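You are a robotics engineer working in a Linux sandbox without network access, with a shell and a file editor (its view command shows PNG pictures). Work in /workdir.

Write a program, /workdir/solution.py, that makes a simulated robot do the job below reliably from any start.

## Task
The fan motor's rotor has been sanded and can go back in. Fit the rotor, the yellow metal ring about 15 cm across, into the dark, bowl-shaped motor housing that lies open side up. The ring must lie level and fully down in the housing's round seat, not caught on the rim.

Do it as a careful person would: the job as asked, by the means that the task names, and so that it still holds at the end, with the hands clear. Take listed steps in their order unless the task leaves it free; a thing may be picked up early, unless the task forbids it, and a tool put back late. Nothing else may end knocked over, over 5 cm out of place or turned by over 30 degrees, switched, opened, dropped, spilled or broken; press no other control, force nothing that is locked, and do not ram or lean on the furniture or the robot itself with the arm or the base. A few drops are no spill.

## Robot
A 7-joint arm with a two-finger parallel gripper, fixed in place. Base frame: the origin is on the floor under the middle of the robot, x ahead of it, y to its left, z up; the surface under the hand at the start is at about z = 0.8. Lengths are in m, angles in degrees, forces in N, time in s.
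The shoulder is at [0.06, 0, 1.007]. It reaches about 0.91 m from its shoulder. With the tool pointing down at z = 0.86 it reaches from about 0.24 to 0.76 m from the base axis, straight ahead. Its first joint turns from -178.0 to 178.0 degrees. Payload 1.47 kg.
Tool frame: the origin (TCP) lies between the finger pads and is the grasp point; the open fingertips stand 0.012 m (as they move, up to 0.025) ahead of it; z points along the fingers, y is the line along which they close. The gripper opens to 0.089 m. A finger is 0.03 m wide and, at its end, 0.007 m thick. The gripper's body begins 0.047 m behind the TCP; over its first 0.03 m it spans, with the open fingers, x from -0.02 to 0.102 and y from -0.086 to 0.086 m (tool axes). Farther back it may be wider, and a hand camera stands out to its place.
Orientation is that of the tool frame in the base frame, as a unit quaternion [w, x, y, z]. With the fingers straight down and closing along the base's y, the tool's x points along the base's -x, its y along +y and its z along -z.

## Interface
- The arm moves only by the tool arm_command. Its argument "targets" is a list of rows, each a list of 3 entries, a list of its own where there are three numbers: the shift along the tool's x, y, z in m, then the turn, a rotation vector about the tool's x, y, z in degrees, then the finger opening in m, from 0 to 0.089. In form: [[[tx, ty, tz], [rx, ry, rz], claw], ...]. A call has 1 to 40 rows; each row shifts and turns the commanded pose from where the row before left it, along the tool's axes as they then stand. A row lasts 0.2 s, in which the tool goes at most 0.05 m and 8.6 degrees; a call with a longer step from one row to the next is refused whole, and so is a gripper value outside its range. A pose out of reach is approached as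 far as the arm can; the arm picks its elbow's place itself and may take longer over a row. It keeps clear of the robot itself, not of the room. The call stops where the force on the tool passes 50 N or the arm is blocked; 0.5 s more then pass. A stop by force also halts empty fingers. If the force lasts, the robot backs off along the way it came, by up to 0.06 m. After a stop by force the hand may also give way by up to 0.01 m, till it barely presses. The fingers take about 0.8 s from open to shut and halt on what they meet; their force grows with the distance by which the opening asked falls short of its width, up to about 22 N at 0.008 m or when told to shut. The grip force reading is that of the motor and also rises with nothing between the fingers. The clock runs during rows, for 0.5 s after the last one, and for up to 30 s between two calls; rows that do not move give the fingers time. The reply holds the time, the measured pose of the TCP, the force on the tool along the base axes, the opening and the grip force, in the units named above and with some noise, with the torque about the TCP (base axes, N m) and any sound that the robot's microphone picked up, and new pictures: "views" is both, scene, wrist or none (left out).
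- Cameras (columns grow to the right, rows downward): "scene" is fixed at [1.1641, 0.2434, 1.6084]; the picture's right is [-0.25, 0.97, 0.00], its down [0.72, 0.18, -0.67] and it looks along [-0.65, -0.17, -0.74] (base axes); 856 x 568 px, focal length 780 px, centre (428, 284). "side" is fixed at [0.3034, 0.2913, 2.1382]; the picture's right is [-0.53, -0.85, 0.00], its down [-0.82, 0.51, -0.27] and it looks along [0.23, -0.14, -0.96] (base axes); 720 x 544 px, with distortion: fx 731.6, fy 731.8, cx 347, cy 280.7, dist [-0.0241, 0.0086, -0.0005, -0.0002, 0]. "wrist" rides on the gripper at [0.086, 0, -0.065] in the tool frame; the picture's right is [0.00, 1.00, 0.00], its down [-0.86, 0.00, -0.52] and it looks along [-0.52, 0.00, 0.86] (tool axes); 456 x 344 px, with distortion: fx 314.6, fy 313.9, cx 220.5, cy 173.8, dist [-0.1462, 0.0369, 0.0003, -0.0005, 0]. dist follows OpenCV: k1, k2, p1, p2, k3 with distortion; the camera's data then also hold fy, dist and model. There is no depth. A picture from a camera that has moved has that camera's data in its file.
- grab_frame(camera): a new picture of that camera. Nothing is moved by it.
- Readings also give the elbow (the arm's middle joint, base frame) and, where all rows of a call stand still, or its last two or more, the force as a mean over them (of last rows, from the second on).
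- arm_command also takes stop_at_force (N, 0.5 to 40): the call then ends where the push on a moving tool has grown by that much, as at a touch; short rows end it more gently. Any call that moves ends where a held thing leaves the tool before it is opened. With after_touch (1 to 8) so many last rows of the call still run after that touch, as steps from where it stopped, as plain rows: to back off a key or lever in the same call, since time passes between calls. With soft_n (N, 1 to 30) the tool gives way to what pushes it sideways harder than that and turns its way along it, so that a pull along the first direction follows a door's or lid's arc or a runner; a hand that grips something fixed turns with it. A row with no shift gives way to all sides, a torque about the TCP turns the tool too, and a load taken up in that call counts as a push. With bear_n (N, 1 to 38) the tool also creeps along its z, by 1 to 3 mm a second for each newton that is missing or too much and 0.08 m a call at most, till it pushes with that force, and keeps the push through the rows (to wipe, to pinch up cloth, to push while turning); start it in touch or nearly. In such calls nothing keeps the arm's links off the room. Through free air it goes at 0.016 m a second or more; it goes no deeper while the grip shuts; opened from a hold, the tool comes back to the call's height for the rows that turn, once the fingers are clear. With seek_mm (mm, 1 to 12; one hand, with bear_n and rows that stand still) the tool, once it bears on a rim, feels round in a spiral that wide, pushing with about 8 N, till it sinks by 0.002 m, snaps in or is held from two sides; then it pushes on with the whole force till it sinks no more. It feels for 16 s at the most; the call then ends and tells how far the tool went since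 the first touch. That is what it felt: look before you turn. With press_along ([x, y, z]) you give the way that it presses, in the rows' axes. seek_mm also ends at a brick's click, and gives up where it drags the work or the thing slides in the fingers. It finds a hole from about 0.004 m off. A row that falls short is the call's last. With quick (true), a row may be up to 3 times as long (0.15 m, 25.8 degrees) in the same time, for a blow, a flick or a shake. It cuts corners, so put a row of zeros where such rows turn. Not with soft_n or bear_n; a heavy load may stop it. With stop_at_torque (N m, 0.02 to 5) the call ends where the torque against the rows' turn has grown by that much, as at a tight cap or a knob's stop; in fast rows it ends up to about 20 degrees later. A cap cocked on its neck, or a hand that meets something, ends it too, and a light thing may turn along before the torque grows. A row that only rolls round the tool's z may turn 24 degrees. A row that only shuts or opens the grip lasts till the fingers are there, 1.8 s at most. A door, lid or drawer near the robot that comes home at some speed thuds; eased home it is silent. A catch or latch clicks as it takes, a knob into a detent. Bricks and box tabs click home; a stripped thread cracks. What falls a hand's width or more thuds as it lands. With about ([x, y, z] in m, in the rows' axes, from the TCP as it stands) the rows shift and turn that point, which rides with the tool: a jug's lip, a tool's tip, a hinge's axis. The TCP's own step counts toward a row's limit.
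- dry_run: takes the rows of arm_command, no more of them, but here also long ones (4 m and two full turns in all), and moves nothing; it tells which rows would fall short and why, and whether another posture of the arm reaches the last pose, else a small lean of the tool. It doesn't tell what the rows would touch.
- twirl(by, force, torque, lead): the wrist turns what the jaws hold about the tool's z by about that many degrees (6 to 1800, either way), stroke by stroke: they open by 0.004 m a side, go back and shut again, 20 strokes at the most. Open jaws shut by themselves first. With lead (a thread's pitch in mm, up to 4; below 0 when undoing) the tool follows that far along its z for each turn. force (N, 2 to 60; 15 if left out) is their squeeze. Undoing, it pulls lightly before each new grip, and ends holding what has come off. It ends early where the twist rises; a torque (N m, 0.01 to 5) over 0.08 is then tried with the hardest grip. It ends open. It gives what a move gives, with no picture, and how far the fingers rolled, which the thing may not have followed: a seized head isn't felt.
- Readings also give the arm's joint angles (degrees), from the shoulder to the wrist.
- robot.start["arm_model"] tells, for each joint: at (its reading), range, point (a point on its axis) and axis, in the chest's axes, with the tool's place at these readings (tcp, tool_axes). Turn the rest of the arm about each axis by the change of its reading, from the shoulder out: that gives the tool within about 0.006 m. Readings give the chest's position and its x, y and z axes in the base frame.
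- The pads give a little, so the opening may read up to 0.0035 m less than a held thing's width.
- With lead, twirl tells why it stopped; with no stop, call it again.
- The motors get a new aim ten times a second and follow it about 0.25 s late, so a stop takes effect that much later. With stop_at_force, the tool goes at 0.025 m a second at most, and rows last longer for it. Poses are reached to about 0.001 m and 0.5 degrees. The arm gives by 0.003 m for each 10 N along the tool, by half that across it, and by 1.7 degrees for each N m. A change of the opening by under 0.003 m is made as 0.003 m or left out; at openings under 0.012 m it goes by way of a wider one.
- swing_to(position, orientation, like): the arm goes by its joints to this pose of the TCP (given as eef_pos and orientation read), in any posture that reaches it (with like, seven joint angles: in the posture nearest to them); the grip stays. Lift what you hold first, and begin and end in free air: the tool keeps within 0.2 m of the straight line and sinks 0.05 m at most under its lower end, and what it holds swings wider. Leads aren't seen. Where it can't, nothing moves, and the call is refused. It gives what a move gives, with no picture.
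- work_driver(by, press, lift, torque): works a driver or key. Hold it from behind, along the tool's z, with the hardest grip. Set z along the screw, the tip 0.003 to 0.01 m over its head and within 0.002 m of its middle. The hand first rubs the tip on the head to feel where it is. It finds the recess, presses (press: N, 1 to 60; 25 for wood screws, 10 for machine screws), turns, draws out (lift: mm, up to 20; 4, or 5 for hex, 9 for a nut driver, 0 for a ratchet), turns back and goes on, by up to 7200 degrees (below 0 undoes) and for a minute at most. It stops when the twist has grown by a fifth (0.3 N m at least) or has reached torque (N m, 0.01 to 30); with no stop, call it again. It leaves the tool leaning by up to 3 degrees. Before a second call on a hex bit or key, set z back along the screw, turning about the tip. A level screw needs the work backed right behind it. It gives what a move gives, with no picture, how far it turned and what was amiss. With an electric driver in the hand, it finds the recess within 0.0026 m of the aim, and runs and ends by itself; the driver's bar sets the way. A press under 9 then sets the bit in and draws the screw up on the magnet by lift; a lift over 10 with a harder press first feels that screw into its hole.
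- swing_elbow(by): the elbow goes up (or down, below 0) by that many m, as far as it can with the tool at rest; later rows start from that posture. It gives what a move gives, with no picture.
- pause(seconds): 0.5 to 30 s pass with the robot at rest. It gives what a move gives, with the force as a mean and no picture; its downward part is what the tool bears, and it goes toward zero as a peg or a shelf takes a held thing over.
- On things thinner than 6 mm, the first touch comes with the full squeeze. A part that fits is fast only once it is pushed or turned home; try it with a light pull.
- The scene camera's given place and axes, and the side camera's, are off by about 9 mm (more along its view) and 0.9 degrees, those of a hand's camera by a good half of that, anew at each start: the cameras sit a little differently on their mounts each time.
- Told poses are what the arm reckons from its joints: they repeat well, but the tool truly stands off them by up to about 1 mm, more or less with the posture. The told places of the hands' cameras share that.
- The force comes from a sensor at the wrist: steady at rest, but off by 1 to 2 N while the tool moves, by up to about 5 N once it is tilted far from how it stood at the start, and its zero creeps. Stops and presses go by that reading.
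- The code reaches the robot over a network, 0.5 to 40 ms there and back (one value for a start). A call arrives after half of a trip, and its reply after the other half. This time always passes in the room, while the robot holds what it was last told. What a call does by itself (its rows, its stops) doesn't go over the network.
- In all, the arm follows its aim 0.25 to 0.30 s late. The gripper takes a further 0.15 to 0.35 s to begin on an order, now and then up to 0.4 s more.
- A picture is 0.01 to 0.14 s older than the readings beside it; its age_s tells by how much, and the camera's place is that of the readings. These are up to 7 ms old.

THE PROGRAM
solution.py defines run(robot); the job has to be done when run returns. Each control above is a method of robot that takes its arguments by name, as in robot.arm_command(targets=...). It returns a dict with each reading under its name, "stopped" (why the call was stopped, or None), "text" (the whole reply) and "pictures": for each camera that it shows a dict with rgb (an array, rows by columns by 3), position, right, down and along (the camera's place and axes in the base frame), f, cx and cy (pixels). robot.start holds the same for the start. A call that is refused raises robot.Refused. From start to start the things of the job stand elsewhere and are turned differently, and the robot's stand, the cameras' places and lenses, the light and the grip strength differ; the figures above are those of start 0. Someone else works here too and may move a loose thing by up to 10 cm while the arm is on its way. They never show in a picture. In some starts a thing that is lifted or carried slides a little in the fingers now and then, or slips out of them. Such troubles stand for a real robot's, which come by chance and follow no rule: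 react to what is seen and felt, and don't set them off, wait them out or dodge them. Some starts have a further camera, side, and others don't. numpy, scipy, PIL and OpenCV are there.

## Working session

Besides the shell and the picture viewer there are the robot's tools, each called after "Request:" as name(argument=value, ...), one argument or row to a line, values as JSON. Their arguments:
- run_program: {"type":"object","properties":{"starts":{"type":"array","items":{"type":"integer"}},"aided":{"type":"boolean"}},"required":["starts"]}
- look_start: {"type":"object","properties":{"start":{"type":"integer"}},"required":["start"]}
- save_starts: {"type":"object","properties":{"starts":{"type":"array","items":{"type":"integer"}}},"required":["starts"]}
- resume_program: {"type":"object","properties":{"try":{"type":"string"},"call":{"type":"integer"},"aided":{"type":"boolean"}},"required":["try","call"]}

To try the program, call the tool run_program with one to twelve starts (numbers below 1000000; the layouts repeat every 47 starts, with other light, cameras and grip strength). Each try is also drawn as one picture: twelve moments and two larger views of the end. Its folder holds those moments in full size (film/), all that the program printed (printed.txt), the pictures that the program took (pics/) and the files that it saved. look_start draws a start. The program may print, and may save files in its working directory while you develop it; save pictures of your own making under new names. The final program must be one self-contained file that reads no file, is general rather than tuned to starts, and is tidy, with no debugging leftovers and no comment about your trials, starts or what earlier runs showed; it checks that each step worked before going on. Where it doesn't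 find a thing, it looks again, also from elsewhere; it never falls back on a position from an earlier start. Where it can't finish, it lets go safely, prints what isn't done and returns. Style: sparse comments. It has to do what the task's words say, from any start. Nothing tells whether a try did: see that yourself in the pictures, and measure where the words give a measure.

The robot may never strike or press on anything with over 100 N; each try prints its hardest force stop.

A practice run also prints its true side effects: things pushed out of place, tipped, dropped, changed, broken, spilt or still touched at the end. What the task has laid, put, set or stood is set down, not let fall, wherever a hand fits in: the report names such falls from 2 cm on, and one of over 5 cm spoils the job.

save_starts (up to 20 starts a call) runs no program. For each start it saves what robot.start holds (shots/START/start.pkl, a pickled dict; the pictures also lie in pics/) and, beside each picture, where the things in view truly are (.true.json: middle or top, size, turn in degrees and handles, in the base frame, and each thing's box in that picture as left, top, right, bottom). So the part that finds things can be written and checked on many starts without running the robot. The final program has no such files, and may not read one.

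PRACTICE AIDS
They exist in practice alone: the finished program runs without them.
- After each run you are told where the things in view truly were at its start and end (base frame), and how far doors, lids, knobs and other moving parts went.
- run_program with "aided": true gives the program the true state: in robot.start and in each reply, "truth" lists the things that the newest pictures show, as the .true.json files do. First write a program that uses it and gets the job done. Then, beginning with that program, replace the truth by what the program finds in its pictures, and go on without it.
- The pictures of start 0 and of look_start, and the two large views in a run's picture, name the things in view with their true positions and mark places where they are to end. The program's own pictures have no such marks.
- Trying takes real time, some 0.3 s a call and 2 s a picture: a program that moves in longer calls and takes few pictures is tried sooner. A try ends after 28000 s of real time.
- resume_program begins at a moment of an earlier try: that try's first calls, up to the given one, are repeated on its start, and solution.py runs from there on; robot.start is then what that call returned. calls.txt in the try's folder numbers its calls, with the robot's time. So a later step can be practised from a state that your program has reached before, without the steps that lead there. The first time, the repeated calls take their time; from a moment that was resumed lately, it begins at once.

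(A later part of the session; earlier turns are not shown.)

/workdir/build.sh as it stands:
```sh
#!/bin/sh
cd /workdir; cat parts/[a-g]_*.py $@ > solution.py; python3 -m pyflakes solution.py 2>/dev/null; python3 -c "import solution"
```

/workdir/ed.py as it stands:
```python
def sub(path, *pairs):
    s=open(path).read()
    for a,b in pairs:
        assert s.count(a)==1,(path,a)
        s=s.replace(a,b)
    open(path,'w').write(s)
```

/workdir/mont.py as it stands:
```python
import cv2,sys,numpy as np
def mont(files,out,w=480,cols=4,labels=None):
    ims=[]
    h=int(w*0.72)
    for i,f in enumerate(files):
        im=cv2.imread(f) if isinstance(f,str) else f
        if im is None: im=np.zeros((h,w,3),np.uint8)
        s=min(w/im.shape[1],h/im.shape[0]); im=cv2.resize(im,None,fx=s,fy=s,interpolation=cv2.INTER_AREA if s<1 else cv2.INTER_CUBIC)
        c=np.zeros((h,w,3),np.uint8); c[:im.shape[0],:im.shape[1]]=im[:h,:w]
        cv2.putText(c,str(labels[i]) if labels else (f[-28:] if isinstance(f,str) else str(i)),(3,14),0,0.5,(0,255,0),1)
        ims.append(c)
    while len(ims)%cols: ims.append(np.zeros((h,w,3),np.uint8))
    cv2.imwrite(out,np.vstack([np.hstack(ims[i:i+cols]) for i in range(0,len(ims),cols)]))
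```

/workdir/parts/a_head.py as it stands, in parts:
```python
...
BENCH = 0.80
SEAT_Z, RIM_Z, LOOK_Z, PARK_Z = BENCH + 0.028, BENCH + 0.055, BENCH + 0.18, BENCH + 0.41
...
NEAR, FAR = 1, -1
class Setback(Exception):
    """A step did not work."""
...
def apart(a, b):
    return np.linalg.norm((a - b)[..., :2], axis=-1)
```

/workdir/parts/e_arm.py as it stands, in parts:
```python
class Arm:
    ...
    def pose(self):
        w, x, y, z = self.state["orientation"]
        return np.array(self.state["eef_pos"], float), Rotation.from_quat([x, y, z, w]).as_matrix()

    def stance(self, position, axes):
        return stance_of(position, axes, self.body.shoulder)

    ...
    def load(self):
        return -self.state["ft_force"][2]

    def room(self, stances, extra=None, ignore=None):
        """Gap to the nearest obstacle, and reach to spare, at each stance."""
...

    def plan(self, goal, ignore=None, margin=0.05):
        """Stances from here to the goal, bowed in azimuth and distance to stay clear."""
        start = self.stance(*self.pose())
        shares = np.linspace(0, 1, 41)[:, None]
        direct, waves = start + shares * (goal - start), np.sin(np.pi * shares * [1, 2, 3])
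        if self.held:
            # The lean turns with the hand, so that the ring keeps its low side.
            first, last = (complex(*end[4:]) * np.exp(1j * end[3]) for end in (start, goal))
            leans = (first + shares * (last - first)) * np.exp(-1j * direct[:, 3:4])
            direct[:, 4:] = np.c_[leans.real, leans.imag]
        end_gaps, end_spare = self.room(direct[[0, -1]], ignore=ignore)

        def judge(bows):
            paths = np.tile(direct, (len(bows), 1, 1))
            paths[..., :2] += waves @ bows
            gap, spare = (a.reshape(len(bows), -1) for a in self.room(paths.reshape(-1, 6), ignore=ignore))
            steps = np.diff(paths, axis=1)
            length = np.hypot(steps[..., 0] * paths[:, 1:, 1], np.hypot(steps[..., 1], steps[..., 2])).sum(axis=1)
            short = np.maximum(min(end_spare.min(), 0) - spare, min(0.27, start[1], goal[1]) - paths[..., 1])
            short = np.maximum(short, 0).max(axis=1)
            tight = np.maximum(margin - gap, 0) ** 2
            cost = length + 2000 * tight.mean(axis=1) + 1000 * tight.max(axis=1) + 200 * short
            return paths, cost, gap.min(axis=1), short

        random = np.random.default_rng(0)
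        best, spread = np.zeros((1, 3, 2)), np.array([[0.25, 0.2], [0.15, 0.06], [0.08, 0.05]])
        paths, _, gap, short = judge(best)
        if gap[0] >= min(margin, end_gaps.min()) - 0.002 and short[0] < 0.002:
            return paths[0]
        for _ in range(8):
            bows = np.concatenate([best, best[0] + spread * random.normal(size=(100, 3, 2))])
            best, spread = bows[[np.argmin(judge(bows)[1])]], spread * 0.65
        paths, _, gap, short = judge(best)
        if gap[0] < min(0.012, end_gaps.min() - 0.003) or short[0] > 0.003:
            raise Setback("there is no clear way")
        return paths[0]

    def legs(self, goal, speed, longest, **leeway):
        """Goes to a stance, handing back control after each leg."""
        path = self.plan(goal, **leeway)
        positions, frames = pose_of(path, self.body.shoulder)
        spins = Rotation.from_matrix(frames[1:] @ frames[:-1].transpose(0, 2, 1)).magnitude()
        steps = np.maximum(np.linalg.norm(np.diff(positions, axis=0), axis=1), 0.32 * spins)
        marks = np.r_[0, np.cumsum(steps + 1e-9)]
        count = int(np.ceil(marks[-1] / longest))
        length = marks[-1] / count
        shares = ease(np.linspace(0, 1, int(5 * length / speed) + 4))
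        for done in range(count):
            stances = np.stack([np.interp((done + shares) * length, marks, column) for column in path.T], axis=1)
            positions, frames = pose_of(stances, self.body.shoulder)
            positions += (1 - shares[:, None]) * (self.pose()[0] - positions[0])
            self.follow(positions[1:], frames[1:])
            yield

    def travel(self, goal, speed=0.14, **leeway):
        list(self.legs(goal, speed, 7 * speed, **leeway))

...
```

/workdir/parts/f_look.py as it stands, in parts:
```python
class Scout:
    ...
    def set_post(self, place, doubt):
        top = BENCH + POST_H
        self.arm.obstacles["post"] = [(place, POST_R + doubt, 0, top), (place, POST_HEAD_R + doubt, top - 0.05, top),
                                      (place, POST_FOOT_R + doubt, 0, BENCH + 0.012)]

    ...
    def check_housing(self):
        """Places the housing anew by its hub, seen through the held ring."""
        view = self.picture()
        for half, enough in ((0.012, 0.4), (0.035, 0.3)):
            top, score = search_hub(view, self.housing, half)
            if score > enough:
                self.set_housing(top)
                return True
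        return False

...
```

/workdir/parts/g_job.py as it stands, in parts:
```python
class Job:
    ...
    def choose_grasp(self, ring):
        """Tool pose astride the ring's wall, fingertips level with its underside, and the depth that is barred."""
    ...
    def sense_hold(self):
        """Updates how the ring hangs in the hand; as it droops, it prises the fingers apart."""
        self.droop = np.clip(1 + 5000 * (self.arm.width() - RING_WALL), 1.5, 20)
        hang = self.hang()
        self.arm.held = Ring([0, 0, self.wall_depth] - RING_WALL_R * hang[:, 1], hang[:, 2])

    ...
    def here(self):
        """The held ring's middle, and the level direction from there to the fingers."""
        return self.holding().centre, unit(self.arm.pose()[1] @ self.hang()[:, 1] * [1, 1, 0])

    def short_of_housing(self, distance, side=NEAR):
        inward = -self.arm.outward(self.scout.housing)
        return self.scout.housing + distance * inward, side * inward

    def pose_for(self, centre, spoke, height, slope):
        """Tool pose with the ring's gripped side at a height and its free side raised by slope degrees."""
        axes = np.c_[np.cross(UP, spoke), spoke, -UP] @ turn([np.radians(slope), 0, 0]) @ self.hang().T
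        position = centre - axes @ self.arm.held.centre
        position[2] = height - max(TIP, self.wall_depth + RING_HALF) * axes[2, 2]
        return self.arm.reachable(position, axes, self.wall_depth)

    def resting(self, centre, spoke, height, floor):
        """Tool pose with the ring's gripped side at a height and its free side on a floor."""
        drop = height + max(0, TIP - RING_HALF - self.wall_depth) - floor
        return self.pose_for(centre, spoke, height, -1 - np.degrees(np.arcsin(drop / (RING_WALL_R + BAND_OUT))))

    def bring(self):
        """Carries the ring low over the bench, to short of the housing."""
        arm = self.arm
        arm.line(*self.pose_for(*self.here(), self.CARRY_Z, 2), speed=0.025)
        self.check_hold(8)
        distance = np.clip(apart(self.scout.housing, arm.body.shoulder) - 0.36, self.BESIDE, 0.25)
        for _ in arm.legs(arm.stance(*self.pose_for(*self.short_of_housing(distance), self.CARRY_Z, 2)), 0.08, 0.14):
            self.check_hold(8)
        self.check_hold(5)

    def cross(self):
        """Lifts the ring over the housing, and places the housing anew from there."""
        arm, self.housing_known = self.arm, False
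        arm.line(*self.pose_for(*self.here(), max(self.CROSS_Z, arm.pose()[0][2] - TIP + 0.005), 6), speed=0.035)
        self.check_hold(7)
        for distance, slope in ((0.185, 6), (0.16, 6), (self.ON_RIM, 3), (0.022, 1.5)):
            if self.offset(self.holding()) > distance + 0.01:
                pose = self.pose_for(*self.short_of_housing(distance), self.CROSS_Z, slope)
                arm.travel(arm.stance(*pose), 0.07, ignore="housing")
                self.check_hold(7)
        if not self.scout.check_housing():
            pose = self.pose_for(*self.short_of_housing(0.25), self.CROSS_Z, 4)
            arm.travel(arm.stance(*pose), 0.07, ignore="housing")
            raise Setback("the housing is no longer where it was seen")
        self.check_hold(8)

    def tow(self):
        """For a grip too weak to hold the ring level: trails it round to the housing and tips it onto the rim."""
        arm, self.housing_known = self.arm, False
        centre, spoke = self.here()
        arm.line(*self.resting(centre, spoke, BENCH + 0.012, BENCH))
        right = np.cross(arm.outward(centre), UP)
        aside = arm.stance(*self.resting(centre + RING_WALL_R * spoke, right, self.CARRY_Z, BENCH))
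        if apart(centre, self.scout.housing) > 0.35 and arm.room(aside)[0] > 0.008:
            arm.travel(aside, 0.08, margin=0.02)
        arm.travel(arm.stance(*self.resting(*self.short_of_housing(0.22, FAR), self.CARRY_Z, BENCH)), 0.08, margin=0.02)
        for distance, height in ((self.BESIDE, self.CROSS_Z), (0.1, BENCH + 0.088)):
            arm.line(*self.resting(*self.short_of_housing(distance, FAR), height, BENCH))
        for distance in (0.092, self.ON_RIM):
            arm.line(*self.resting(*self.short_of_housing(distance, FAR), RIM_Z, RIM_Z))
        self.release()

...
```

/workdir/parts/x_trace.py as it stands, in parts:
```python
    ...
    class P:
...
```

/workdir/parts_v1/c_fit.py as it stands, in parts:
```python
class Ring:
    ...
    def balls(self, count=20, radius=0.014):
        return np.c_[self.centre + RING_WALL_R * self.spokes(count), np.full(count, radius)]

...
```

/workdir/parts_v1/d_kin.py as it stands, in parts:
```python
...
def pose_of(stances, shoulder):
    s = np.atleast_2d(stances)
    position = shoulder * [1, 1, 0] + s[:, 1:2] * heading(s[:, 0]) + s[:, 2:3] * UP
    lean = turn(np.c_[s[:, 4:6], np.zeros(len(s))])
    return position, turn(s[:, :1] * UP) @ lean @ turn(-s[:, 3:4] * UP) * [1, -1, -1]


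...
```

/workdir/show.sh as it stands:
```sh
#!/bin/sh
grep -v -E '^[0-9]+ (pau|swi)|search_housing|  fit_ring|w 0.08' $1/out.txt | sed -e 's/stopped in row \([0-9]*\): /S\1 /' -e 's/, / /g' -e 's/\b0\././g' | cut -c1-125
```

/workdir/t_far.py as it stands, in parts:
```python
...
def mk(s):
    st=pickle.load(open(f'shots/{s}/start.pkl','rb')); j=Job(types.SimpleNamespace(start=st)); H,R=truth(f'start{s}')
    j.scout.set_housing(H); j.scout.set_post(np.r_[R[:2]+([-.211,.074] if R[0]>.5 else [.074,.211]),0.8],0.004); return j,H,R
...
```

View /workdir/runs/037_start115/film.png

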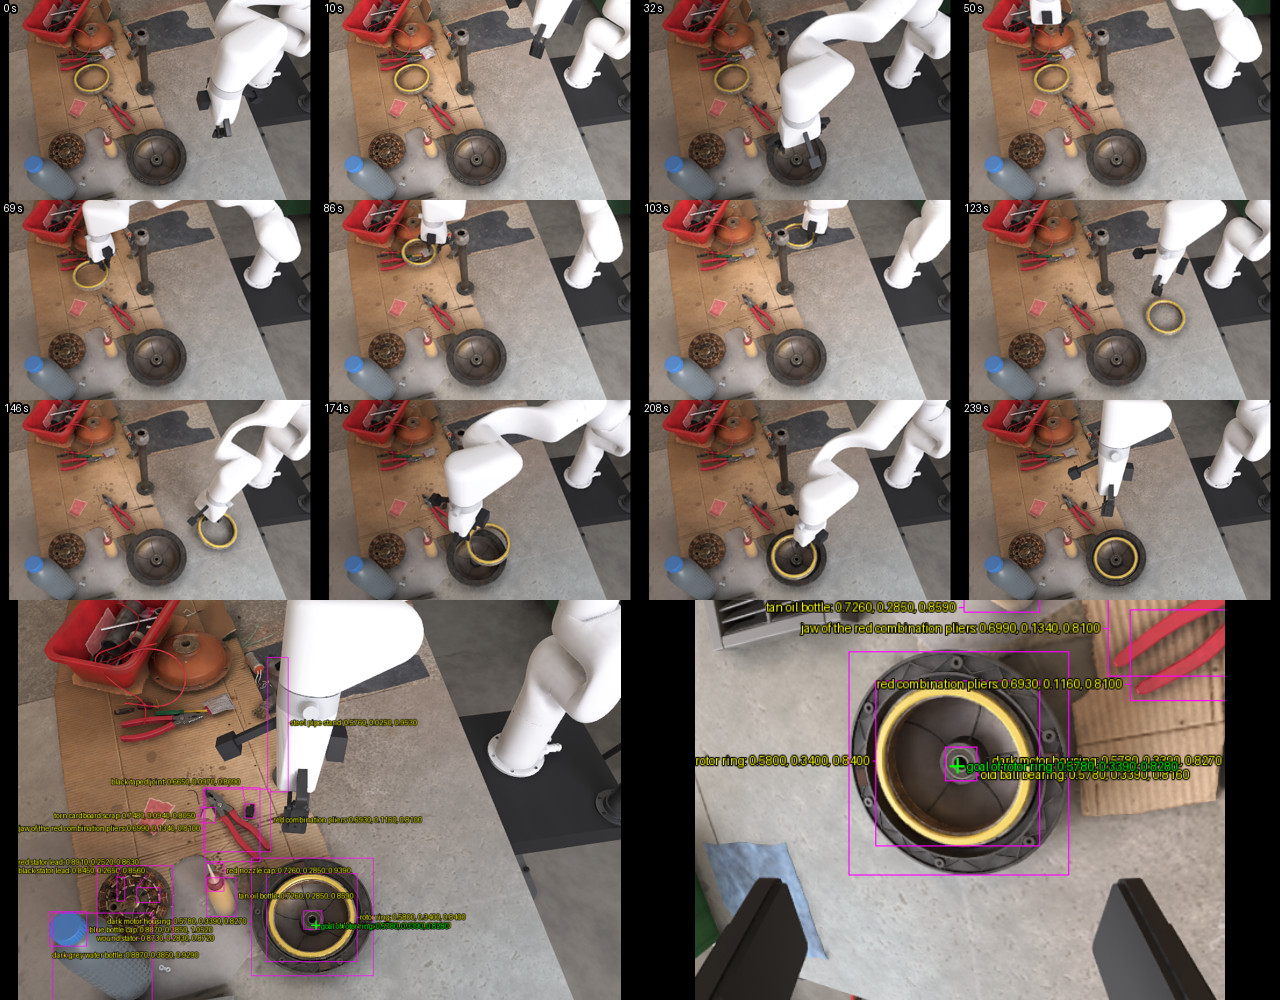

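```bash
cd /workdir && grep -il "carton" -r shots/*/pics/*.json runs/*/*.txt start0 2>/dev/null | head -3; cat lst.py | head -20; python3 - <<'E'
import pickle
T=pickle.load(open('things.pkl','rb'))
print(type(T), len(T))
it=T.items() if isinstance(T,dict) else enumerate(T)
for k,v in list(it)[:3]: print(k,str(v)[:300])
E
cat t_drag.py | head -40
```

```text
import pickle,json,glob,os,numpy as np
al={}
for s in sorted(int(x) for x in os.listdir('shots')):
    d=pickle.load(open(f'shots/{s}/start.pkl','rb'))
    T={}
    for f in glob.glob(f'shots/{s}/pics/*.true.json'):
        for t in json.load(open(f))['things']: T[t['name']]=t; al.setdefault(t['name'],(s,t))
    g=lambda n:(T[n].get('centre') or T[n].get('top')) if n in T else None
    print(s,'eef',np.round(d['eef_pos'],2),np.round(d['orientation'],1),len(d['pictures']),'ring',g('rotor ring'),T['rotor ring']['yaw'],'seat',g('rotor seat of the housing'),'pipe',g('steel pipe stand'),np.round(d['joint angles']).astype(int))
for n,(s,t) in al.items():
    t=dict(t);t.pop('box',None);print(s,t)
<class 'dict'> 17
rotor ring {'name': 'rotor ring', 'centre': [0.787, -0.049, 0.815], 'size': [0.15, 0.15, 0.024], 'yaw': 90.0, 'tilt': 0, 'foot_top_z': [0.803, 0.827], 'box': [186, 281, 261, 332]}
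steel pipe stand {'name': 'steel pipe stand', 'centre': [0.576, 0.025, 0.953], 'size': [0.074, 0.073, 0.3], 'yaw': 90.0, 'tilt': 0, 'foot_top_z': [0.803, 1.103], 'handles': [[0.576, 0.025, 0.953]], 'box': [246, 208, 312, 368]}
black taped joint {'name': 'black taped joint', 'centre': [0.665, 0.097, 0.809], 'size': [0.031, 0.017, 0.012], 'yaw': 75.0, 'tilt': 0, 'foot_top_z': [0.803, 0.815], 'box': [264, 226, 283, 239]}
from t_far import *
np.set_printoptions(precision=3,suppress=True)
things=pickle.load(open('things.pkl','rb'))
def setpose(a,p,A):
    x,y,z,w=Rotation.from_matrix(A).as_quat(); a.state=dict(a.state,eef_pos=p,orientation=[w,x,y,z],gripper_width=0.015)
for s in (0,1,2,26):
  for h,margin in ((.035,.05),(.035,.025),(.055,.025),(.067,.025)):
    j,H,R=mk(s); a=j.arm
    def trailing(c,s,h): return j.pose_for(c,s,h,-np.degrees(np.arcsin((h-BENCH)/(RING_WALL_R+BAND_OUT)))-1)
    to1=(lambda P:P) if R[0]>.5 else (lambda P:np.stack([.787-(P[...,1]-R[1]),-.049+(P[...,0]-R[0]),P[...,2]],-1))
    p,A,_=j.choose_grasp(Ring(R)); setpose(a,p,A); j.wall_depth=.013; j.pitch=-np.arcsin(A[2,0]); j.sense_hold()
    c,sp=j.here(); right=np.cross(a.outward(c),UP); g0=a.room(a.stance(p,A))[0][0]
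    aside=trailing(c+RING_WALL_R*sp,right,BENCH+h); p1=a.plan(a.stance(*aside),margin=margin); setpose(a,*aside)
    p2=a.plan(a.stance(*trailing(*j.short_of_housing(.22,FAR),BENCH+h)),margin=margin)
    path=np.vstack([p1,p2]); path=np.stack([np.interp(np.arange(0,81,.2),np.arange(82),c) for c in path.T],1)
    P,F=pose_of(path,a.body.shoulder); g,spare=a.room(path); best=(1,)
    for i in range(len(P)):
        spk=unit(F[i][:,1]*[1,1,0]); tip=P[i]+TIP*F[i][:,2]
        th=np.arcsin((tip[2]-.8)/.139); Q=turn(th*np.cross(spk,UP)); cen=tip-Q@(.068*spk)
        pts=to1(cen+.075*around(72)@Q.T); b=things['old dusting brush']
        loc=(pts-b['centre'])@turn(np.radians(b['yaw'])*UP); d=np.linalg.norm(np.maximum(np.abs(loc)-[.075,.015,.008],0),axis=1).min()
        if d<best[0]: best=(round(d,3),to1(cen-Q@(.0713*spk))[:2])
    print(s,h,margin,'brush',best,'gap start %.0f aside %.0f min1 %.0f min2 %.0f'%(g0*1e3,g[200]*1e3,g[:200].min()*1e3,g[200:].min()*1e3))
```

```bash
cd /workdir && ls runs/037_start115 runs/037_start115/film | tr '\n' ' '; ls runs/037_start115/pics | grep png | tr '\n' ' '; python3 - <<'E'
import json,glob,numpy as np
al={}
for f in glob.glob('shots/*/pics/*.true.json'):
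    T={t['name']:t for t in json.load(open(f))['things']}
    s=f.split('/')[1]
    R=None
    for g in glob.glob(f'shots/{s}/pics/*.true.json'):
        for t in json.load(open(g))['things']:
            if t['name']=='rotor ring': R=t['centre']
    for n,t in T.items():
        c=t.get('centre') or t.get('top'); y=t.get('yaw',0)
        if R[0]<.5: c=[.787-(c[1]-R[1]),-.049+(c[0]-R[0]),c[2]]; y+=90
        al[n]=(np.round(c,3).tolist(),t.get('size'),y)
print()
for n,v in al.items(): print(n,*v)
E
python3 - <<'E'
import glob
from mont import mont
F=sorted(glob.glob('/workdir/runs/037_start115/film/*.png')); W=sorted(glob.glob('/workdir/runs/037_start115/pics/*wrist.png'))
mont([F[0],F[-1],W[6],W[8]],'/workdir/pics/m.png',w=760,cols=2)
E
```

```text
runs/037_start115: calls.txt film film.png out.txt pics printed.txt solution.py  runs/037_start115/film: 00_0s.png 01_10s.png 02_32s.png 03_50s.png 04_69s.png 05_86s.png 06_103s.png 07_123s.png 08_146s.png 09_174s.png 10_208s.png 11_239s.png 000_scene.png 000_side.png 000_wrist.png 001_scene.png 002_side.png 006_scene.png 010_wrist.png 013_wrist.png 017_wrist.png 021_wrist.png 025_wrist.png 031_wrist.png 036_wrist.png 054_wrist.png 059_wrist.png 083_wrist.png 088_wrist.png 111_wrist.png 114_wrist.png 120_wrist.png 134_wrist.png 152_wrist.png 155_wrist.png 158_wrist.png 
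rotor ring [0.787, -0.049, 0.815] [0.15, 0.15, 0.024] 90.0
rotor seat of the housing [0.576, 0.338, 0.828] [0.153, 0.153] 90.0
steel pipe stand [0.576, 0.025, 0.953] [0.074, 0.073, 0.3] 90.0
black taped joint [0.665, 0.097, 0.809] [0.031, 0.017, 0.012] 75.0
old dusting brush [0.58, -0.205, 0.806] [0.15, 0.03, 0.009] 52.0
dark motor housing [0.576, 0.338, 0.827] [0.2, 0.196, 0.055] 90.0
old ball bearing [0.576, 0.338, 0.816] [0.032, 0.03, 0.01] 90.0
red nozzle cap [0.726, 0.285, 0.939] [0.026, 0.026, 0.07] 90.0
tan oil bottle [0.726, 0.285, 0.859] [0.037, 0.037, 0.118] 90.0
red combination pliers [0.693, 0.116, 0.81] [0.198, 0.036, 0.014] -58.0
jaw of the red combination pliers [0.699, 0.134, 0.81] None 90
white wire curl [0.681, 0.104, 0.804] [0.026, 0.021, 0.003] 90.0
knotted cable stub [0.568, -0.265, 0.804] [0.055, 0.044, 0.01] 90.0
tangled white offcut [0.605, -0.246, 0.801] [0.017, 0.017, 0.002] 90.0
yellow wire offcut [0.59, -0.262, 0.801] [0.022, 0.032, 0.003] 90.0
torn foil wrapper [0.716, -0.192, 0.813] None 90
torn cardboard scrap [0.748, 0.094, 0.805] [0.034, 0.029, 0.003] 90.0
brown wire offcut [0.774, 0.046, 0.804] [0.04, 0.024, 0.003] 90.0
capacitor lead [0.617, -0.265, 0.805] None 90
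old silver capacitor [0.619, -0.311, 0.813] [0.027, 0.026, 0.052] 21.0
thin green wire [0.599, -0.404, 0.801] None 90
bent green wire [0.616, -0.426, 0.801] None 90
slotted blade screw [0.713, -0.361, 0.817] [0.01, 0.01, 0.007] 90.0
green wire offcut [0.675, -0.443, 0.801] [0.046, 0.016, 0.003] 90.0
round hub plate [0.778, -0.297, 0.863] [0.063, 0.063, 0.004] 90.0
large cover bearing [0.778, -0.297, 0.855] [0.035, 0.033, 0.011] 90.0
small hub screw [0.756, -0.287, 0.863] [0.008, 0.007, 0.011] 90.0
blue rag [0.34, 0.71, 0.801] None 0
bare copper offcut [0.708, 0.076, 0.804] [0.026, 0.028, 0.002] 90.0
copper-brown motor cover [0.778, -0.297, 0.832] [0.199, 0.196, 0.058] 90.0
```

View /workdir/pics/m.png

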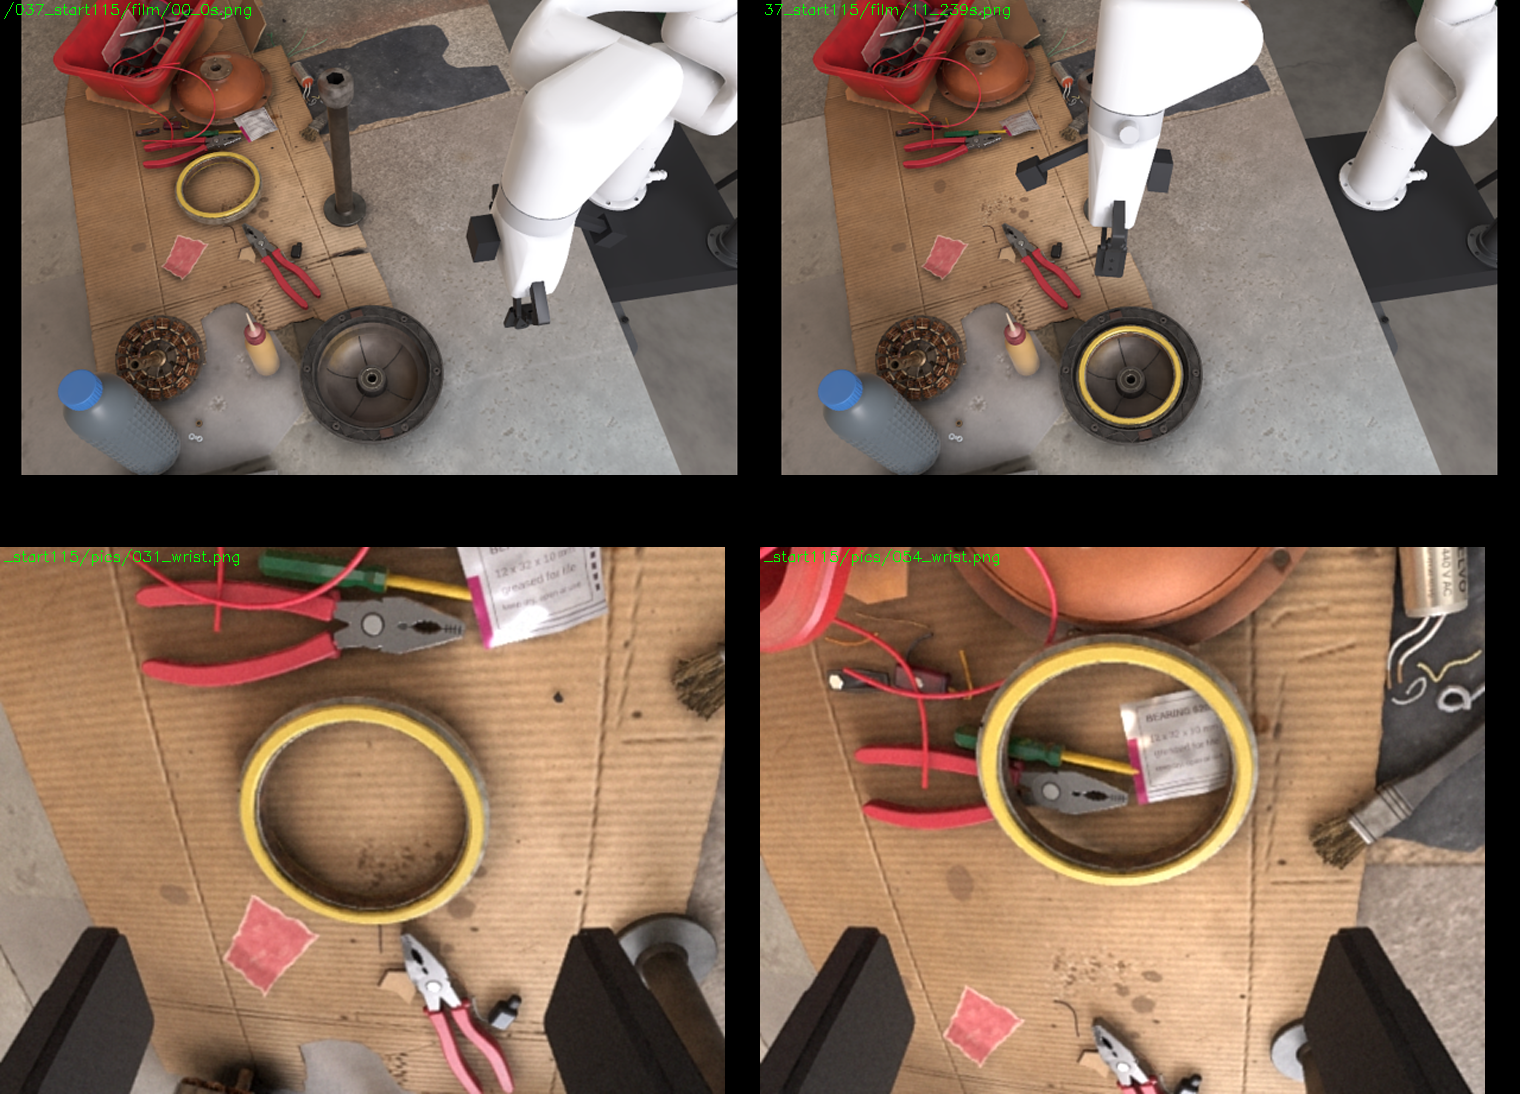

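```bash
cd /workdir && for s in 115 118 121 124 116 119 122 114; do echo "$s $(grep search_post runs/037_start$s/out.txt | tail -1 | cut -c15-60) $(grep choose_grasp runs/037_start$s/out.txt | head -1 | cut -c16-55)"; ./show.sh runs/037_start$s | grep -m1 -A4 '> bring' | grep arm | cut -d' ' -f4-6 | tr '\n' ' '; echo; done; cat t_far.py | head -20
```

```text
115  ([0.574 0.026 0.8  ] 0.713) 0.1s  ([ 0.7289 -0.0848  0.8276] lean0.3 0) 0
[.7278 -.0854 .8581] [.6879 -.2094 .8574] 
118  ([0.572 0.026 0.8  ] 0.790) 0.1s  ([ 0.7277 -0.0839  0.8283] lean0.3 0) 0
[.7269 -.0836 .8597] [.6587 -.1349 .8601] 
121  ([0.574 0.027 0.8  ] 0.768) 0.1s  ([ 0.7281 -0.083   0.8277] lean0.4 0) 0
[.7267 -.0838 .8587] 
124  ([0.573 0.027 0.8  ] 0.793) 0.1s  ([ 0.7273 -0.0843  0.8266] lean0.2 0) 0
[.7254 -.0844 .8601] [.7011 -.2091 .8615] 
116  ([ 0.128 -0.573  0.8  ] 0.789) 0.1s  ([ 0.0183 -0.7269  0.8281] lean2.5 0) 0
[.0166 -.7256 .8606] [-.0481 -.6267 .8602] [-.0818 -.5118 .8598] [-.0394 -.4038 .8606] 
119  ([ 0.123 -0.576  0.8  ] 0.658) 0.1s  ([ 0.0155 -0.7269  0.8285] lean2.6 0) 0
[.0158 -.7262 .8612] [-.0392 -.641 .8621] 
122  ([ 0.126 -0.572  0.8  ] 0.729) 0.1s  ([ 0.0178 -0.7263  0.8276] lean2.4 0) 0
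[.018 -.7255 .8604] [-.0487 -.6264 .8605] [-.0807 -.5127 .8608] [-.0397 -.4041 .8606] 
114  ([ 0.074 -0.574  0.8  ] 0.740) 0.1s  ([-0.0243 -0.7223  0.8282] lean2.3 0) 0
[-.0246 -.7211 .8606] [-.108 -.6337 .8606] [-.1526 -.5204 .8607] [-.095 -.4202 .8603] 
from t_cal import *
import pickle,types
def mk(s):
    st=pickle.load(open(f'shots/{s}/start.pkl','rb')); j=Job(types.SimpleNamespace(start=st)); H,R=truth(f'start{s}')
    j.scout.set_housing(H); j.scout.set_post(np.r_[R[:2]+([-.211,.074] if R[0]>.5 else [.074,.211]),0.8],0.004); return j,H,R
if __name__=='__main__':
 for s in (0,1,2,26):
    j,H,R=mk(s); a=j.arm; print('start',s,R*1e3, a.robot.start['arm_model']['range'] if s==0 else '')
    for ang in (90,110,130,150,180):
        spoke=turn(np.radians(ang)*UP)@-a.outward(R); o=[]
        for flip in (1,-1):
            ax=np.c_[np.cross(UP,spoke),spoke,-UP]*[flip,flip,1]
            p,A=a.reachable(R+.068*spoke+(TIP-.012)*UP,ax); g,sp=a.room(a.stance(p,A),Body.SPREAD[:0])
            head=(p[2]+Body.HAND[1:,:3]@A[2]-Body.HAND[1:,3]).min()-BENCH
            Q=turn(np.radians(55)*np.cross(spoke,UP)); piv=R-.0713*spoke-.012*UP
            # tool keeps its pitch, rolls with the ring
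            pit=np.arcsin(A[:,2]@np.cross(UP,spoke)); A2=Q@turn(pit*spoke)@ax; p2=piv+Q@(.139*spoke)-TIP*A2[:,2]+.02*UP
            g2,sp2=a.room(a.stance(p2,A2),Body.SPREAD[:0])
            o.append('lean %.0f pitch %.0f gap %.0f head %.0f | hang gap %.0f spare %.0f'%(tilt(-A[:,2]),np.degrees(pit),g[0]*1e3,head*1e3,g2[0]*1e3,sp2[0]*1e3))
        print('  ',ang,' || '.join(o))
```

```bash
cd /workdir && cat > t_plan.py <<'E'
from t_far import *
import time,sys
from multiprocessing import Pool
def setpose(a,p,A):
    x,y,z,w=Rotation.from_matrix(A).as_quat(); a.state=dict(a.state,eef_pos=p,orientation=[w,x,y,z],gripper_width=0.015)
def one(arg):
    s,k,kw=arg
    j,H,R=mk(s); a=j.arm; rng=np.random.default_rng(k)
    post=a.obstacles['post'][0][0]; j.scout.set_post(post+rng.normal(size=3)*[.002,.002,0],.004)
    to1=(lambda P:P) if R[0]>.5 else (lambda P:np.stack([.787-(P[...,1]-R[1]),-.049+(P[...,0]-R[0]),P[...,2]],-1))
    p,A,_=j.choose_grasp(Ring(R)); setpose(a,p,A); j.wall_depth=.013; j.pitch=-np.arcsin(A[2,0]); a.claw=0; j.sense_hold()
    setpose(a,*j.pose_for(*j.here(), j.CARRY_Z, 2))
    d=np.clip(apart(H,a.body.shoulder)-.36,.2,.25); t=time.process_time()
    path=a.plan(a.stance(*j.pose_for(*j.short_of_housing(d),j.CARRY_Z,2)),**kw); t=time.process_time()-t
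    j.scout.set_post(post,0); g,_=a.room(path,ignore='housing'); P,F=pose_of(path,a.body.shoulder); C=to1(P+F@a.held.centre)
    return apart(C,np.array([.778,-.297,0])).min()-.175,g[0],g.min(),np.linalg.norm(np.diff(P,axis=0),axis=1).sum(),t
if __name__=='__main__':
  with Pool(4) as pool:
    for kw in eval(sys.argv[1]):
        for s in (0,1,2,26):
            r=np.array(pool.map(one,[(s,k,kw) for k in range(8)]))*1e3
            print(kw,s,'cover %.0f..%.0f gap0 %.0f gap %.0f..%.0f len %.0f..%.0f t %.0f'%(r[:,0].min(),r[:,0].max(),r[:,1].min(),r[:,2].min(),r[:,2].max(),r[:,3].min(),r[:,3].max(),r[:,4].max()))
E
./build.sh; python3 t_plan.py "[{},{'margin':.03}]"
```

```text
{} 0 cover 6..25 gap0 28 gap 28..42 len 655..699 t 394
{} 1 cover 12..36 gap0 21 gap 21..21 len 640..697 t 354
{} 2 cover 6..37 gap0 13 gap 13..29 len 654..711 t 343
{} 26 cover 34..38 gap0 30 gap 30..35 len 602..618 t 340
{'margin': 0.03} 0 cover 9..34 gap0 28 gap 26..33 len 622..655 t 349
{'margin': 0.03} 1 cover 25..38 gap0 21 gap 19..21 len 604..639 t 352
{'margin': 0.03} 2 cover 22..42 gap0 13 gap 13..29 len 627..655 t 356
{'margin': 0.03} 26 cover 32..50 gap0 30 gap 26..35 len 577..594 t 389
```

```bash
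cd /workdir && python3 - <<'E'
from ed import sub
sub('parts/e_arm.py',('''            length = np.hypot(steps[..., 0] * paths[:, 1:, 1], np.hypot(steps[..., 1], steps[..., 2])).sum(axis=1)
''','''            steps[..., 0] *= paths[..., 1]
            gone = np.linalg.norm(steps[..., :3], axis=2).cumsum(axis=1)
'''),('steps = np.diff(paths, axis=1)','steps = np.diff(paths, axis=1, prepend=paths[:, :1])'),
('''            tight = np.maximum(margin - gap, 0) ** 2
            cost = length + 2000 * tight.mean(axis=1) + 1000 * tight.max(axis=1) + 200 * short
            return paths, cost, gap.min(axis=1), short
''','''            # Near a tight end the margin is won gradually, so that the path does not stray into unmapped clutter.
            wanted = np.minimum(end_gaps[0] + 0.1 * gone, end_gaps[1] + 0.1 * (gone[:, -1:] - gone))
            tight = np.maximum(np.minimum(wanted, margin) - gap, 0)
            cost = gone[:, -1] + 10 * (tight.mean(axis=1) + tight.max(axis=1)) + 30 * short
            return paths, cost, gap.min(axis=1), short
'''),
('''        for _ in range(8):
            bows = np.concatenate([best, best[0] + spread * random.normal(size=(100, 3, 2))])
            best, spread = bows[[np.argmin(judge(bows)[1])]], spread * 0.65
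''','''        for _ in range(14):
            bows = np.concatenate([best, best[0] + spread * random.normal(size=(100, 3, 2))])
            best, spread = bows[[np.argmin(judge(bows)[1])]], spread * 0.75
'''))
E
./build.sh; python3 t_plan.py "[{},{'margin':.03},{'margin':.02}]"
```

```text
{} 0 cover 8..18 gap0 28 gap 27..42 len 651..670 t 677
{} 1 cover 10..26 gap0 21 gap 21..21 len 650..677 t 658
{} 2 cover 1..28 gap0 13 gap 13..29 len 663..695 t 706
{} 26 cover 36..38 gap0 30 gap 30..35 len 602..626 t 664
{'margin': 0.03} 0 cover 5..23 gap0 28 gap 28..34 len 593..635 t 683
{'margin': 0.03} 1 cover 16..29 gap0 21 gap 21..21 len 623..647 t 732
{'margin': 0.03} 2 cover 4..28 gap0 13 gap 13..29 len 631..665 t 747
{'margin': 0.03} 26 cover 40..52 gap0 30 gap 28..34 len 555..571 t 680
{'margin': 0.02} 0 cover 33..43 gap0 28 gap 20..26 len 592..606 t 662
{'margin': 0.02} 1 cover 19..34 gap0 21 gap 18..21 len 610..634 t 705
{'margin': 0.02} 2 cover 24..53 gap0 13 gap 13..25 len 604..619 t 667
{'margin': 0.02} 26 cover 53..57 gap0 30 gap 18..25 len 537..552 t 667
```

```bash
cd /workdir && cat > t_plan2.py <<'E'
from t_plan import *
np.set_printoptions(precision=0,suppress=True,linewidth=200)
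for s in (0,2):
    j,H,R=mk(s); a=j.arm
    to1=(lambda P:P) if R[0]>.5 else (lambda P:np.stack([.787-(P[...,1]-R[1]),-.049+(P[...,0]-R[0]),P[...,2]],-1))
    p,A,_=j.choose_grasp(Ring(R)); setpose(a,p,A); j.wall_depth=.013; j.pitch=-np.arcsin(A[2,0]); a.claw=0; j.sense_hold()
    setpose(a,*j.pose_for(*j.here(), j.CARRY_Z, 2))
    path=a.plan(a.stance(*j.pose_for(*j.short_of_housing(.25),j.CARRY_Z,2)),margin=.03)
    P,F=pose_of(path,a.body.shoulder); C=to1(P+F@a.held.centre); g,sp=a.room(path)
    cen,rad,_=a.body.balls(path,a.held.balls()); post=a.obstacles['post'][0][0]
    D=np.hypot(np.maximum(apart(cen,post)-.02,0),np.maximum(cen[...,2]-1.103,0))-rad
    for i in range(0,30,2): print(i,to1(P[i])[:2]*1e3,C[i,:2]*1e3,'tw%.0f'%np.degrees(path[i,3]),'gap %.0f ball %d spare %.0f cover %.0f'%(g[i]*1e3,D[i].argmin(),sp[i]*1e3,apart(C[i],np.array([.778,-.297,0]))*1e3-175))
E
python3 t_plan2.py
```

```text
0 [728. -85.] [787. -49.] tw52 gap 24 ball 32 spare 53 cover 73
2 [ 709. -106.] [770. -75.] tw54 gap 28 ball 32 spare 69 cover 47
4 [ 691. -124.] [754. -97.] tw55 gap 34 ball 32 spare 84 cover 27
6 [ 676. -136.] [ 740. -112.] tw57 gap 40 ball 32 spare 96 cover 13
8 [ 665. -142.] [ 730. -122.] tw59 gap 44 ball 32 spare 106 cover 7
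10 [ 657. -143.] [ 723. -125.] tw61 gap 44 ball 32 spare 113 cover 5
12 [ 650. -141.] [ 717. -125.] tw63 gap 41 ball 32 spare 121 cover 8
14 [ 641. -136.] [ 709. -122.] tw65 gap 37 ball 32 spare 131 cover 13
16 [ 628. -132.] [ 696. -120.] tw67 gap 35 ball 32 spare 145 cover 21
18 [ 608. -128.] [ 676. -119.] tw69 gap 38 ball 32 spare 165 cover 30
20 [ 581. -125.] [ 649. -119.] tw71 gap 49 ball 11 spare 192 cover 45
22 [ 547. -122.] [ 615. -118.] tw73 gap 40 ball 21 spare 200 cover 67
24 [ 509. -114.] [ 577. -113.] tw75 gap 33 ball 22 spare 162 cover 97
26 [ 470. -102.] [ 539. -102.] tw77 gap 31 ball 23 spare 123 cover 133
28 [435. -82.] [503. -83.] tw78 gap 30 ball 24 spare 86 cover 173
0 [724. -78.] [786. -49.] tw57 gap 9 ball 32 spare 2 cover 73
2 [ 690. -113.] [754. -89.] tw59 gap 18 ball 32 spare 31 cover 35
4 [ 656. -140.] [ 722. -120.] tw61 gap 36 ball 32 spare 59 cover 10
6 [ 625. -156.] [ 692. -141.] tw62 gap 54 ball 32 spare 84 cover 3
8 [ 600. -162.] [ 667. -151.] tw64 gap 66 ball 32 spare 107 cover 8
10 [ 579. -160.] [ 647. -150.] tw66 gap 72 ball 11 spare 127 cover 22
12 [ 562. -151.] [ 631. -143.] tw67 gap 64 ball 11 spare 145 cover 38
14 [ 548. -139.] [ 616. -132.] tw69 gap 52 ball 22 spare 162 cover 56
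16 [ 533. -127.] [ 602. -121.] tw70 gap 40 ball 22 spare 179 cover 74
18 [ 517. -117.] [ 586. -112.] tw72 gap 33 ball 22 spare 197 cover 92
20 [ 499. -109.] [ 567. -106.] tw74 gap 30 ball 22 spare 209 cover 109
22 [ 478. -104.] [ 547. -103.] tw75 gap 30 ball 23 spare 188 cover 127
24 [456. -99.] [ 525. -100.] tw77 gap 32 ball 23 spare 166 cover 146
26 [434. -90.] [503. -93.] tw79 gap 35 ball 24 spare 144 cover 167
28 [415. -76.] [484. -78.] tw80 gap 35 ball 24 spare 123 cover 192
```

```bash
cd /workdir && python3 - <<'E'
s=open('parts/e_arm.py').read()
a=s.index('    def plan(self'); b=s.index('    def legs(')
s=s[:a]+'''    def plan(self, goal, ignore=None, margin=0.05):
        """Stances from here to the goal, bowed in azimuth, distance and twist no more than it takes to stay clear."""
        start = self.stance(*self.pose())
        shares = np.linspace(0, 1, 41)[:, None]
        direct, waves = start + shares * (goal - start), np.sin(np.pi * shares * np.arange(1, 6))
        end_gaps, end_spare = self.room(direct[[0, -1]], ignore=ignore)

        def bowed(bows):
            paths = np.tile(direct, (len(bows), 1, 1))
            paths[..., [0, 1, 3]] += waves @ bows.reshape(-1, 5, 3) * [1, 1, bool(self.held)]
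            if self.held:
                # The lean turns with the hand, so that the ring keeps its low side.
                first, last = (complex(*end[4:]) * np.exp(1j * end[3]) for end in (start, goal))
                leans = (first + shares[:, 0] * (last - first)) * np.exp(-1j * paths[..., 3])
                paths[..., 4], paths[..., 5] = leans.real, leans.imag
            return paths

        def measure(paths):
            gap, spare = (a.reshape(len(paths), -1) for a in self.room(paths.reshape(-1, 6), ignore=ignore))
            short = np.maximum(min(end_spare.min(), 0) - spare, min(0.27, start[1], goal[1]) - paths[..., 1])
            return gap, np.maximum(short, 0)

        def faults(bows):
            paths = bowed(bows)
            gap, short = measure(paths)
            positions, frames = pose_of(paths.reshape(-1, 6), self.body.shoulder)
            loads = positions + frames @ self.held.centre if self.held else positions
            steps = np.linalg.norm(np.diff(loads.reshape(len(bows), -1, 3), axis=1), axis=2)
            # Near a tight end the margin is won gradually.
            gains = 0.1 * steps.sum(axis=1, keepdims=True) * shares.T
            wanted = np.minimum(np.minimum(end_gaps[0] + gains, end_gaps[1] + gains[:, ::-1]), margin)
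            return np.hstack([8 * steps, 0.8 * np.diff(paths[..., 3]), 80 * np.maximum(wanted - gap, 0), 200 * short])

        random = np.random.default_rng(0)
        best, spread = np.zeros(15), np.outer([1, 0.45, 0.25, 0, 0], [0.25, 0.2, 0]).ravel()
        for _ in range(6):
            bows = np.vstack([best, best + spread * random.normal(size=(100, 15))])
            best, spread = bows[np.argmin((faults(bows) ** 2).sum(axis=1))], spread * 0.65
        best = least_squares(lambda bows: faults(bows[None])[0], best, max_nfev=25, ftol=1e-4).x
        paths = bowed(best[None])
        gap, short = measure(paths)
        if gap.min() < min(0.012, end_gaps.min() - 0.003) or short.max() > 0.003:
            raise Setback("there is no clear way")
        return paths[0]

'''+s[b:]
s=s.replace('''        random = np.random.default_rng(0)
        best, spread = np.zeros(15)''','''        paths = bowed(np.zeros((1, 15)))
        gap, short = measure(paths)
        if gap.min() >= min(margin, end_gaps.min()) - 0.002 and short.max() < 0.002:
            return paths[0]
        random = np.random.default_rng(0)
        best, spread = np.zeros(15)''')
open('parts/e_arm.py','w').write(s)
E
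./build.sh; python3 t_plan.py "[{'margin':.03},{'margin':.025}]"; python3 t_plan2.py | head -15; sed -i 's/for h,margin in .*/for h,margin in ((.035,.02),(.035,.025)):/' t_drag.py; python3 t_drag.py
```

```text
{'margin': 0.03} 0 cover 22..36 gap0 28 gap 28..34 len 601..614 t 556
{'margin': 0.03} 1 cover 29..38 gap0 21 gap 21..21 len 594..608 t 568
{'margin': 0.03} 2 cover 29..42 gap0 13 gap 13..29 len 614..624 t 612
{'margin': 0.03} 26 cover 42..51 gap0 30 gap 28..33 len 549..565 t 585
{'margin': 0.025} 0 cover 30..42 gap0 28 gap 25..30 len 591..603 t 609
{'margin': 0.025} 1 cover 32..40 gap0 21 gap 21..21 len 586..596 t 639
{'margin': 0.025} 2 cover 31..41 gap0 13 gap 13..29 len 609..619 t 622
{'margin': 0.025} 26 cover 55..63 gap0 30 gap 22..29 len 538..551 t 571
0 [728. -85.] [787. -49.] tw52 gap 24 ball 32 spare 53 cover 73
2 [ 706. -106.] [766. -73.] tw52 gap 27 ball 32 spare 72 cover 49
4 [ 681. -122.] [743. -92.] tw52 gap 31 ball 32 spare 93 cover 33
6 [ 652. -130.] [ 715. -103.] tw54 gap 34 ball 32 spare 120 cover 29
8 [ 618. -132.] [ 683. -108.] tw57 gap 39 ball 32 spare 152 cover 36
10 [ 582. -129.] [ 648. -110.] tw60 gap 43 ball 21 spare 188 cover 53
12 [ 544. -124.] [ 611. -109.] tw63 gap 34 ball 22 spare 199 cover 76
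14 [ 507. -118.] [ 575. -107.] tw66 gap 31 ball 23 spare 163 cover 103
16 [ 474. -111.] [ 542. -101.] tw67 gap 30 ball 23 spare 130 cover 131
18 [445. -99.] [513. -90.] tw69 gap 31 ball 24 spare 100 cover 161
20 [421. -81.] [489. -73.] tw70 gap 31 ball 25 spare 73 cover 191
22 [401. -58.] [469. -48.] tw72 gap 31 ball 26 spare 51 cover 222
24 [384. -32.] [452. -20.] tw74 gap 32 ball 26 spare 32 cover 253
26 [370.  -4.] [438.  11.] tw77 gap 36 ball 27 spare 17 cover 284
28 [359.  22.] [425.  40.] tw79 gap 44 ball 28 spare 7 cover 313
0 0.035 0.02 brush (np.float64(0.013), array([ 0.527, -0.047])) gap start 29 aside 34 min1 29 min2 19
0 0.035 0.025 brush (np.float64(0.012), array([ 0.529, -0.051])) gap start 29 aside 34 min1 29 min2 25
1 0.035 0.02 brush (np.float64(0.012), array([ 0.676, -0.033])) gap start 19 aside 23 min1 19 min2 19
1 0.035 0.025 brush (np.float64(0.01), array([ 0.68 , -0.043])) gap start 19 aside 23 min1 19 min2 23
2 0.035 0.02 brush (np.float64(0.011), array([ 0.687, -0.04 ])) gap start 12 aside 14 min1 12 min2 14
2 0.035 0.025 brush (np.float64(0.011), array([ 0.687, -0.04 ])) gap start 12 aside 14 min1 12 min2 14
26 0.035 0.02 brush (np.float64(0.008), array([ 0.663, -0.034])) gap start 32 aside 39 min1 32 min2 19
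26 0.035 0.025 brush (np.float64(0.007), array([ 0.665, -0.037])) gap start 32 aside 39 min1 32 min2 24
```

```bash
cd /workdir && for s in 114 116 119; do grep -B7 -A14 '! pick' runs/037_start$s/out.txt | grep -E 'pick|measure_ring|fit_ring' | cut -c1-90; echo; done; grep -l 'ring is no longer' runs/*/out.txt runs/*/printed.txt | tr '\n' ' '
```

```text
> pick (Ring([ 0.262  -0.3593  0.8114] t0.4) . -0.002)
   fit_ring (Ring([ 0.262  -0.3593  0.8114] t0.4) 0.000) 0.0s
! pick the ring is no longer where it was seen
   fit_ring (Ring([ 0.2292 -0.3096  0.8118] t0.3) 1.000) 0.2s
   measure_ring (Ring([ 0.2292 -0.3096  0.8118] t0.3) 1.000) 0.2s

   fit_ring (Ring([-0.0281 -0.4726  0.8121] t0.2) 0.000) 0.0s
! pick the ring is no longer where it was seen
   fit_ring (Ring([ 0.0316 -0.4489  0.8118] t0.2) 1.000) 0.1s
   measure_ring (Ring([ 0.0316 -0.4489  0.8118] t0.2) 1.000) 0.1s

   fit_ring (Ring([ 0.3278 -0.3674  0.8097] t0.7) 0.550) 0.1s
! pick the ring is no longer where it was seen

runs/009_start2/out.txt runs/016_start100/out.txt runs/020_start106/out.txt runs/025_start112/out.txt runs/029_start110/out.txt runs/037_start114/out.txt runs/037_start116/out.txt runs/037_start119/out.txt runs/009_start2/printed.txt 
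```

```bash
cd /workdir && python3 - <<'E'
from ed import sub
sub('parts/g_job.py',('''        for _ in arm.legs(arm.stance(*self.pose_for(*self.short_of_housing(distance), self.CARRY_Z, 2)), 0.08, 0.14):
''','''        goal = arm.stance(*self.pose_for(*self.short_of_housing(distance), self.CARRY_Z, 2))
        for _ in arm.legs(goal, 0.08, 0.14, margin=0.025):
'''),
('''        if not self.scout.check_housing():
            pose = self.pose_for(*self.short_of_housing(0.25), self.CROSS_Z, 4)
            arm.travel(arm.stance(*pose), 0.07, ignore="housing")
            raise Setback("the housing is no longer where it was seen")
''','''        self.confirm_housing(self.pose_for(*self.short_of_housing(0.25), self.CROSS_Z, 4))
'''),
('''        if not self.scout.check_housing():
            raise Setback("the housing is no longer where it was seen")
''','''        self.confirm_housing(self.pose_for(place, spoke, RIM_Z + 0.001, 0))
'''),
('''        for distance in (0.092, self.ON_RIM):''','''        self.confirm_housing(self.resting(*self.short_of_housing(0.25, FAR), self.CROSS_Z, BENCH))
        for distance in (0.092, self.ON_RIM):'''),
('''    def bring(self):''','''    def confirm_housing(self, retreat):
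        if not self.scout.check_housing():
            self.arm.travel(self.arm.stance(*retreat), 0.07, ignore="housing")
            raise Setback("the housing is no longer where it was seen")

    def bring(self):'''))
sub('parts/f_look.py',('seen through the held ring','seen past the held ring'))
E
./build.sh parts/x_trace.py
```

```text
(no output)
```

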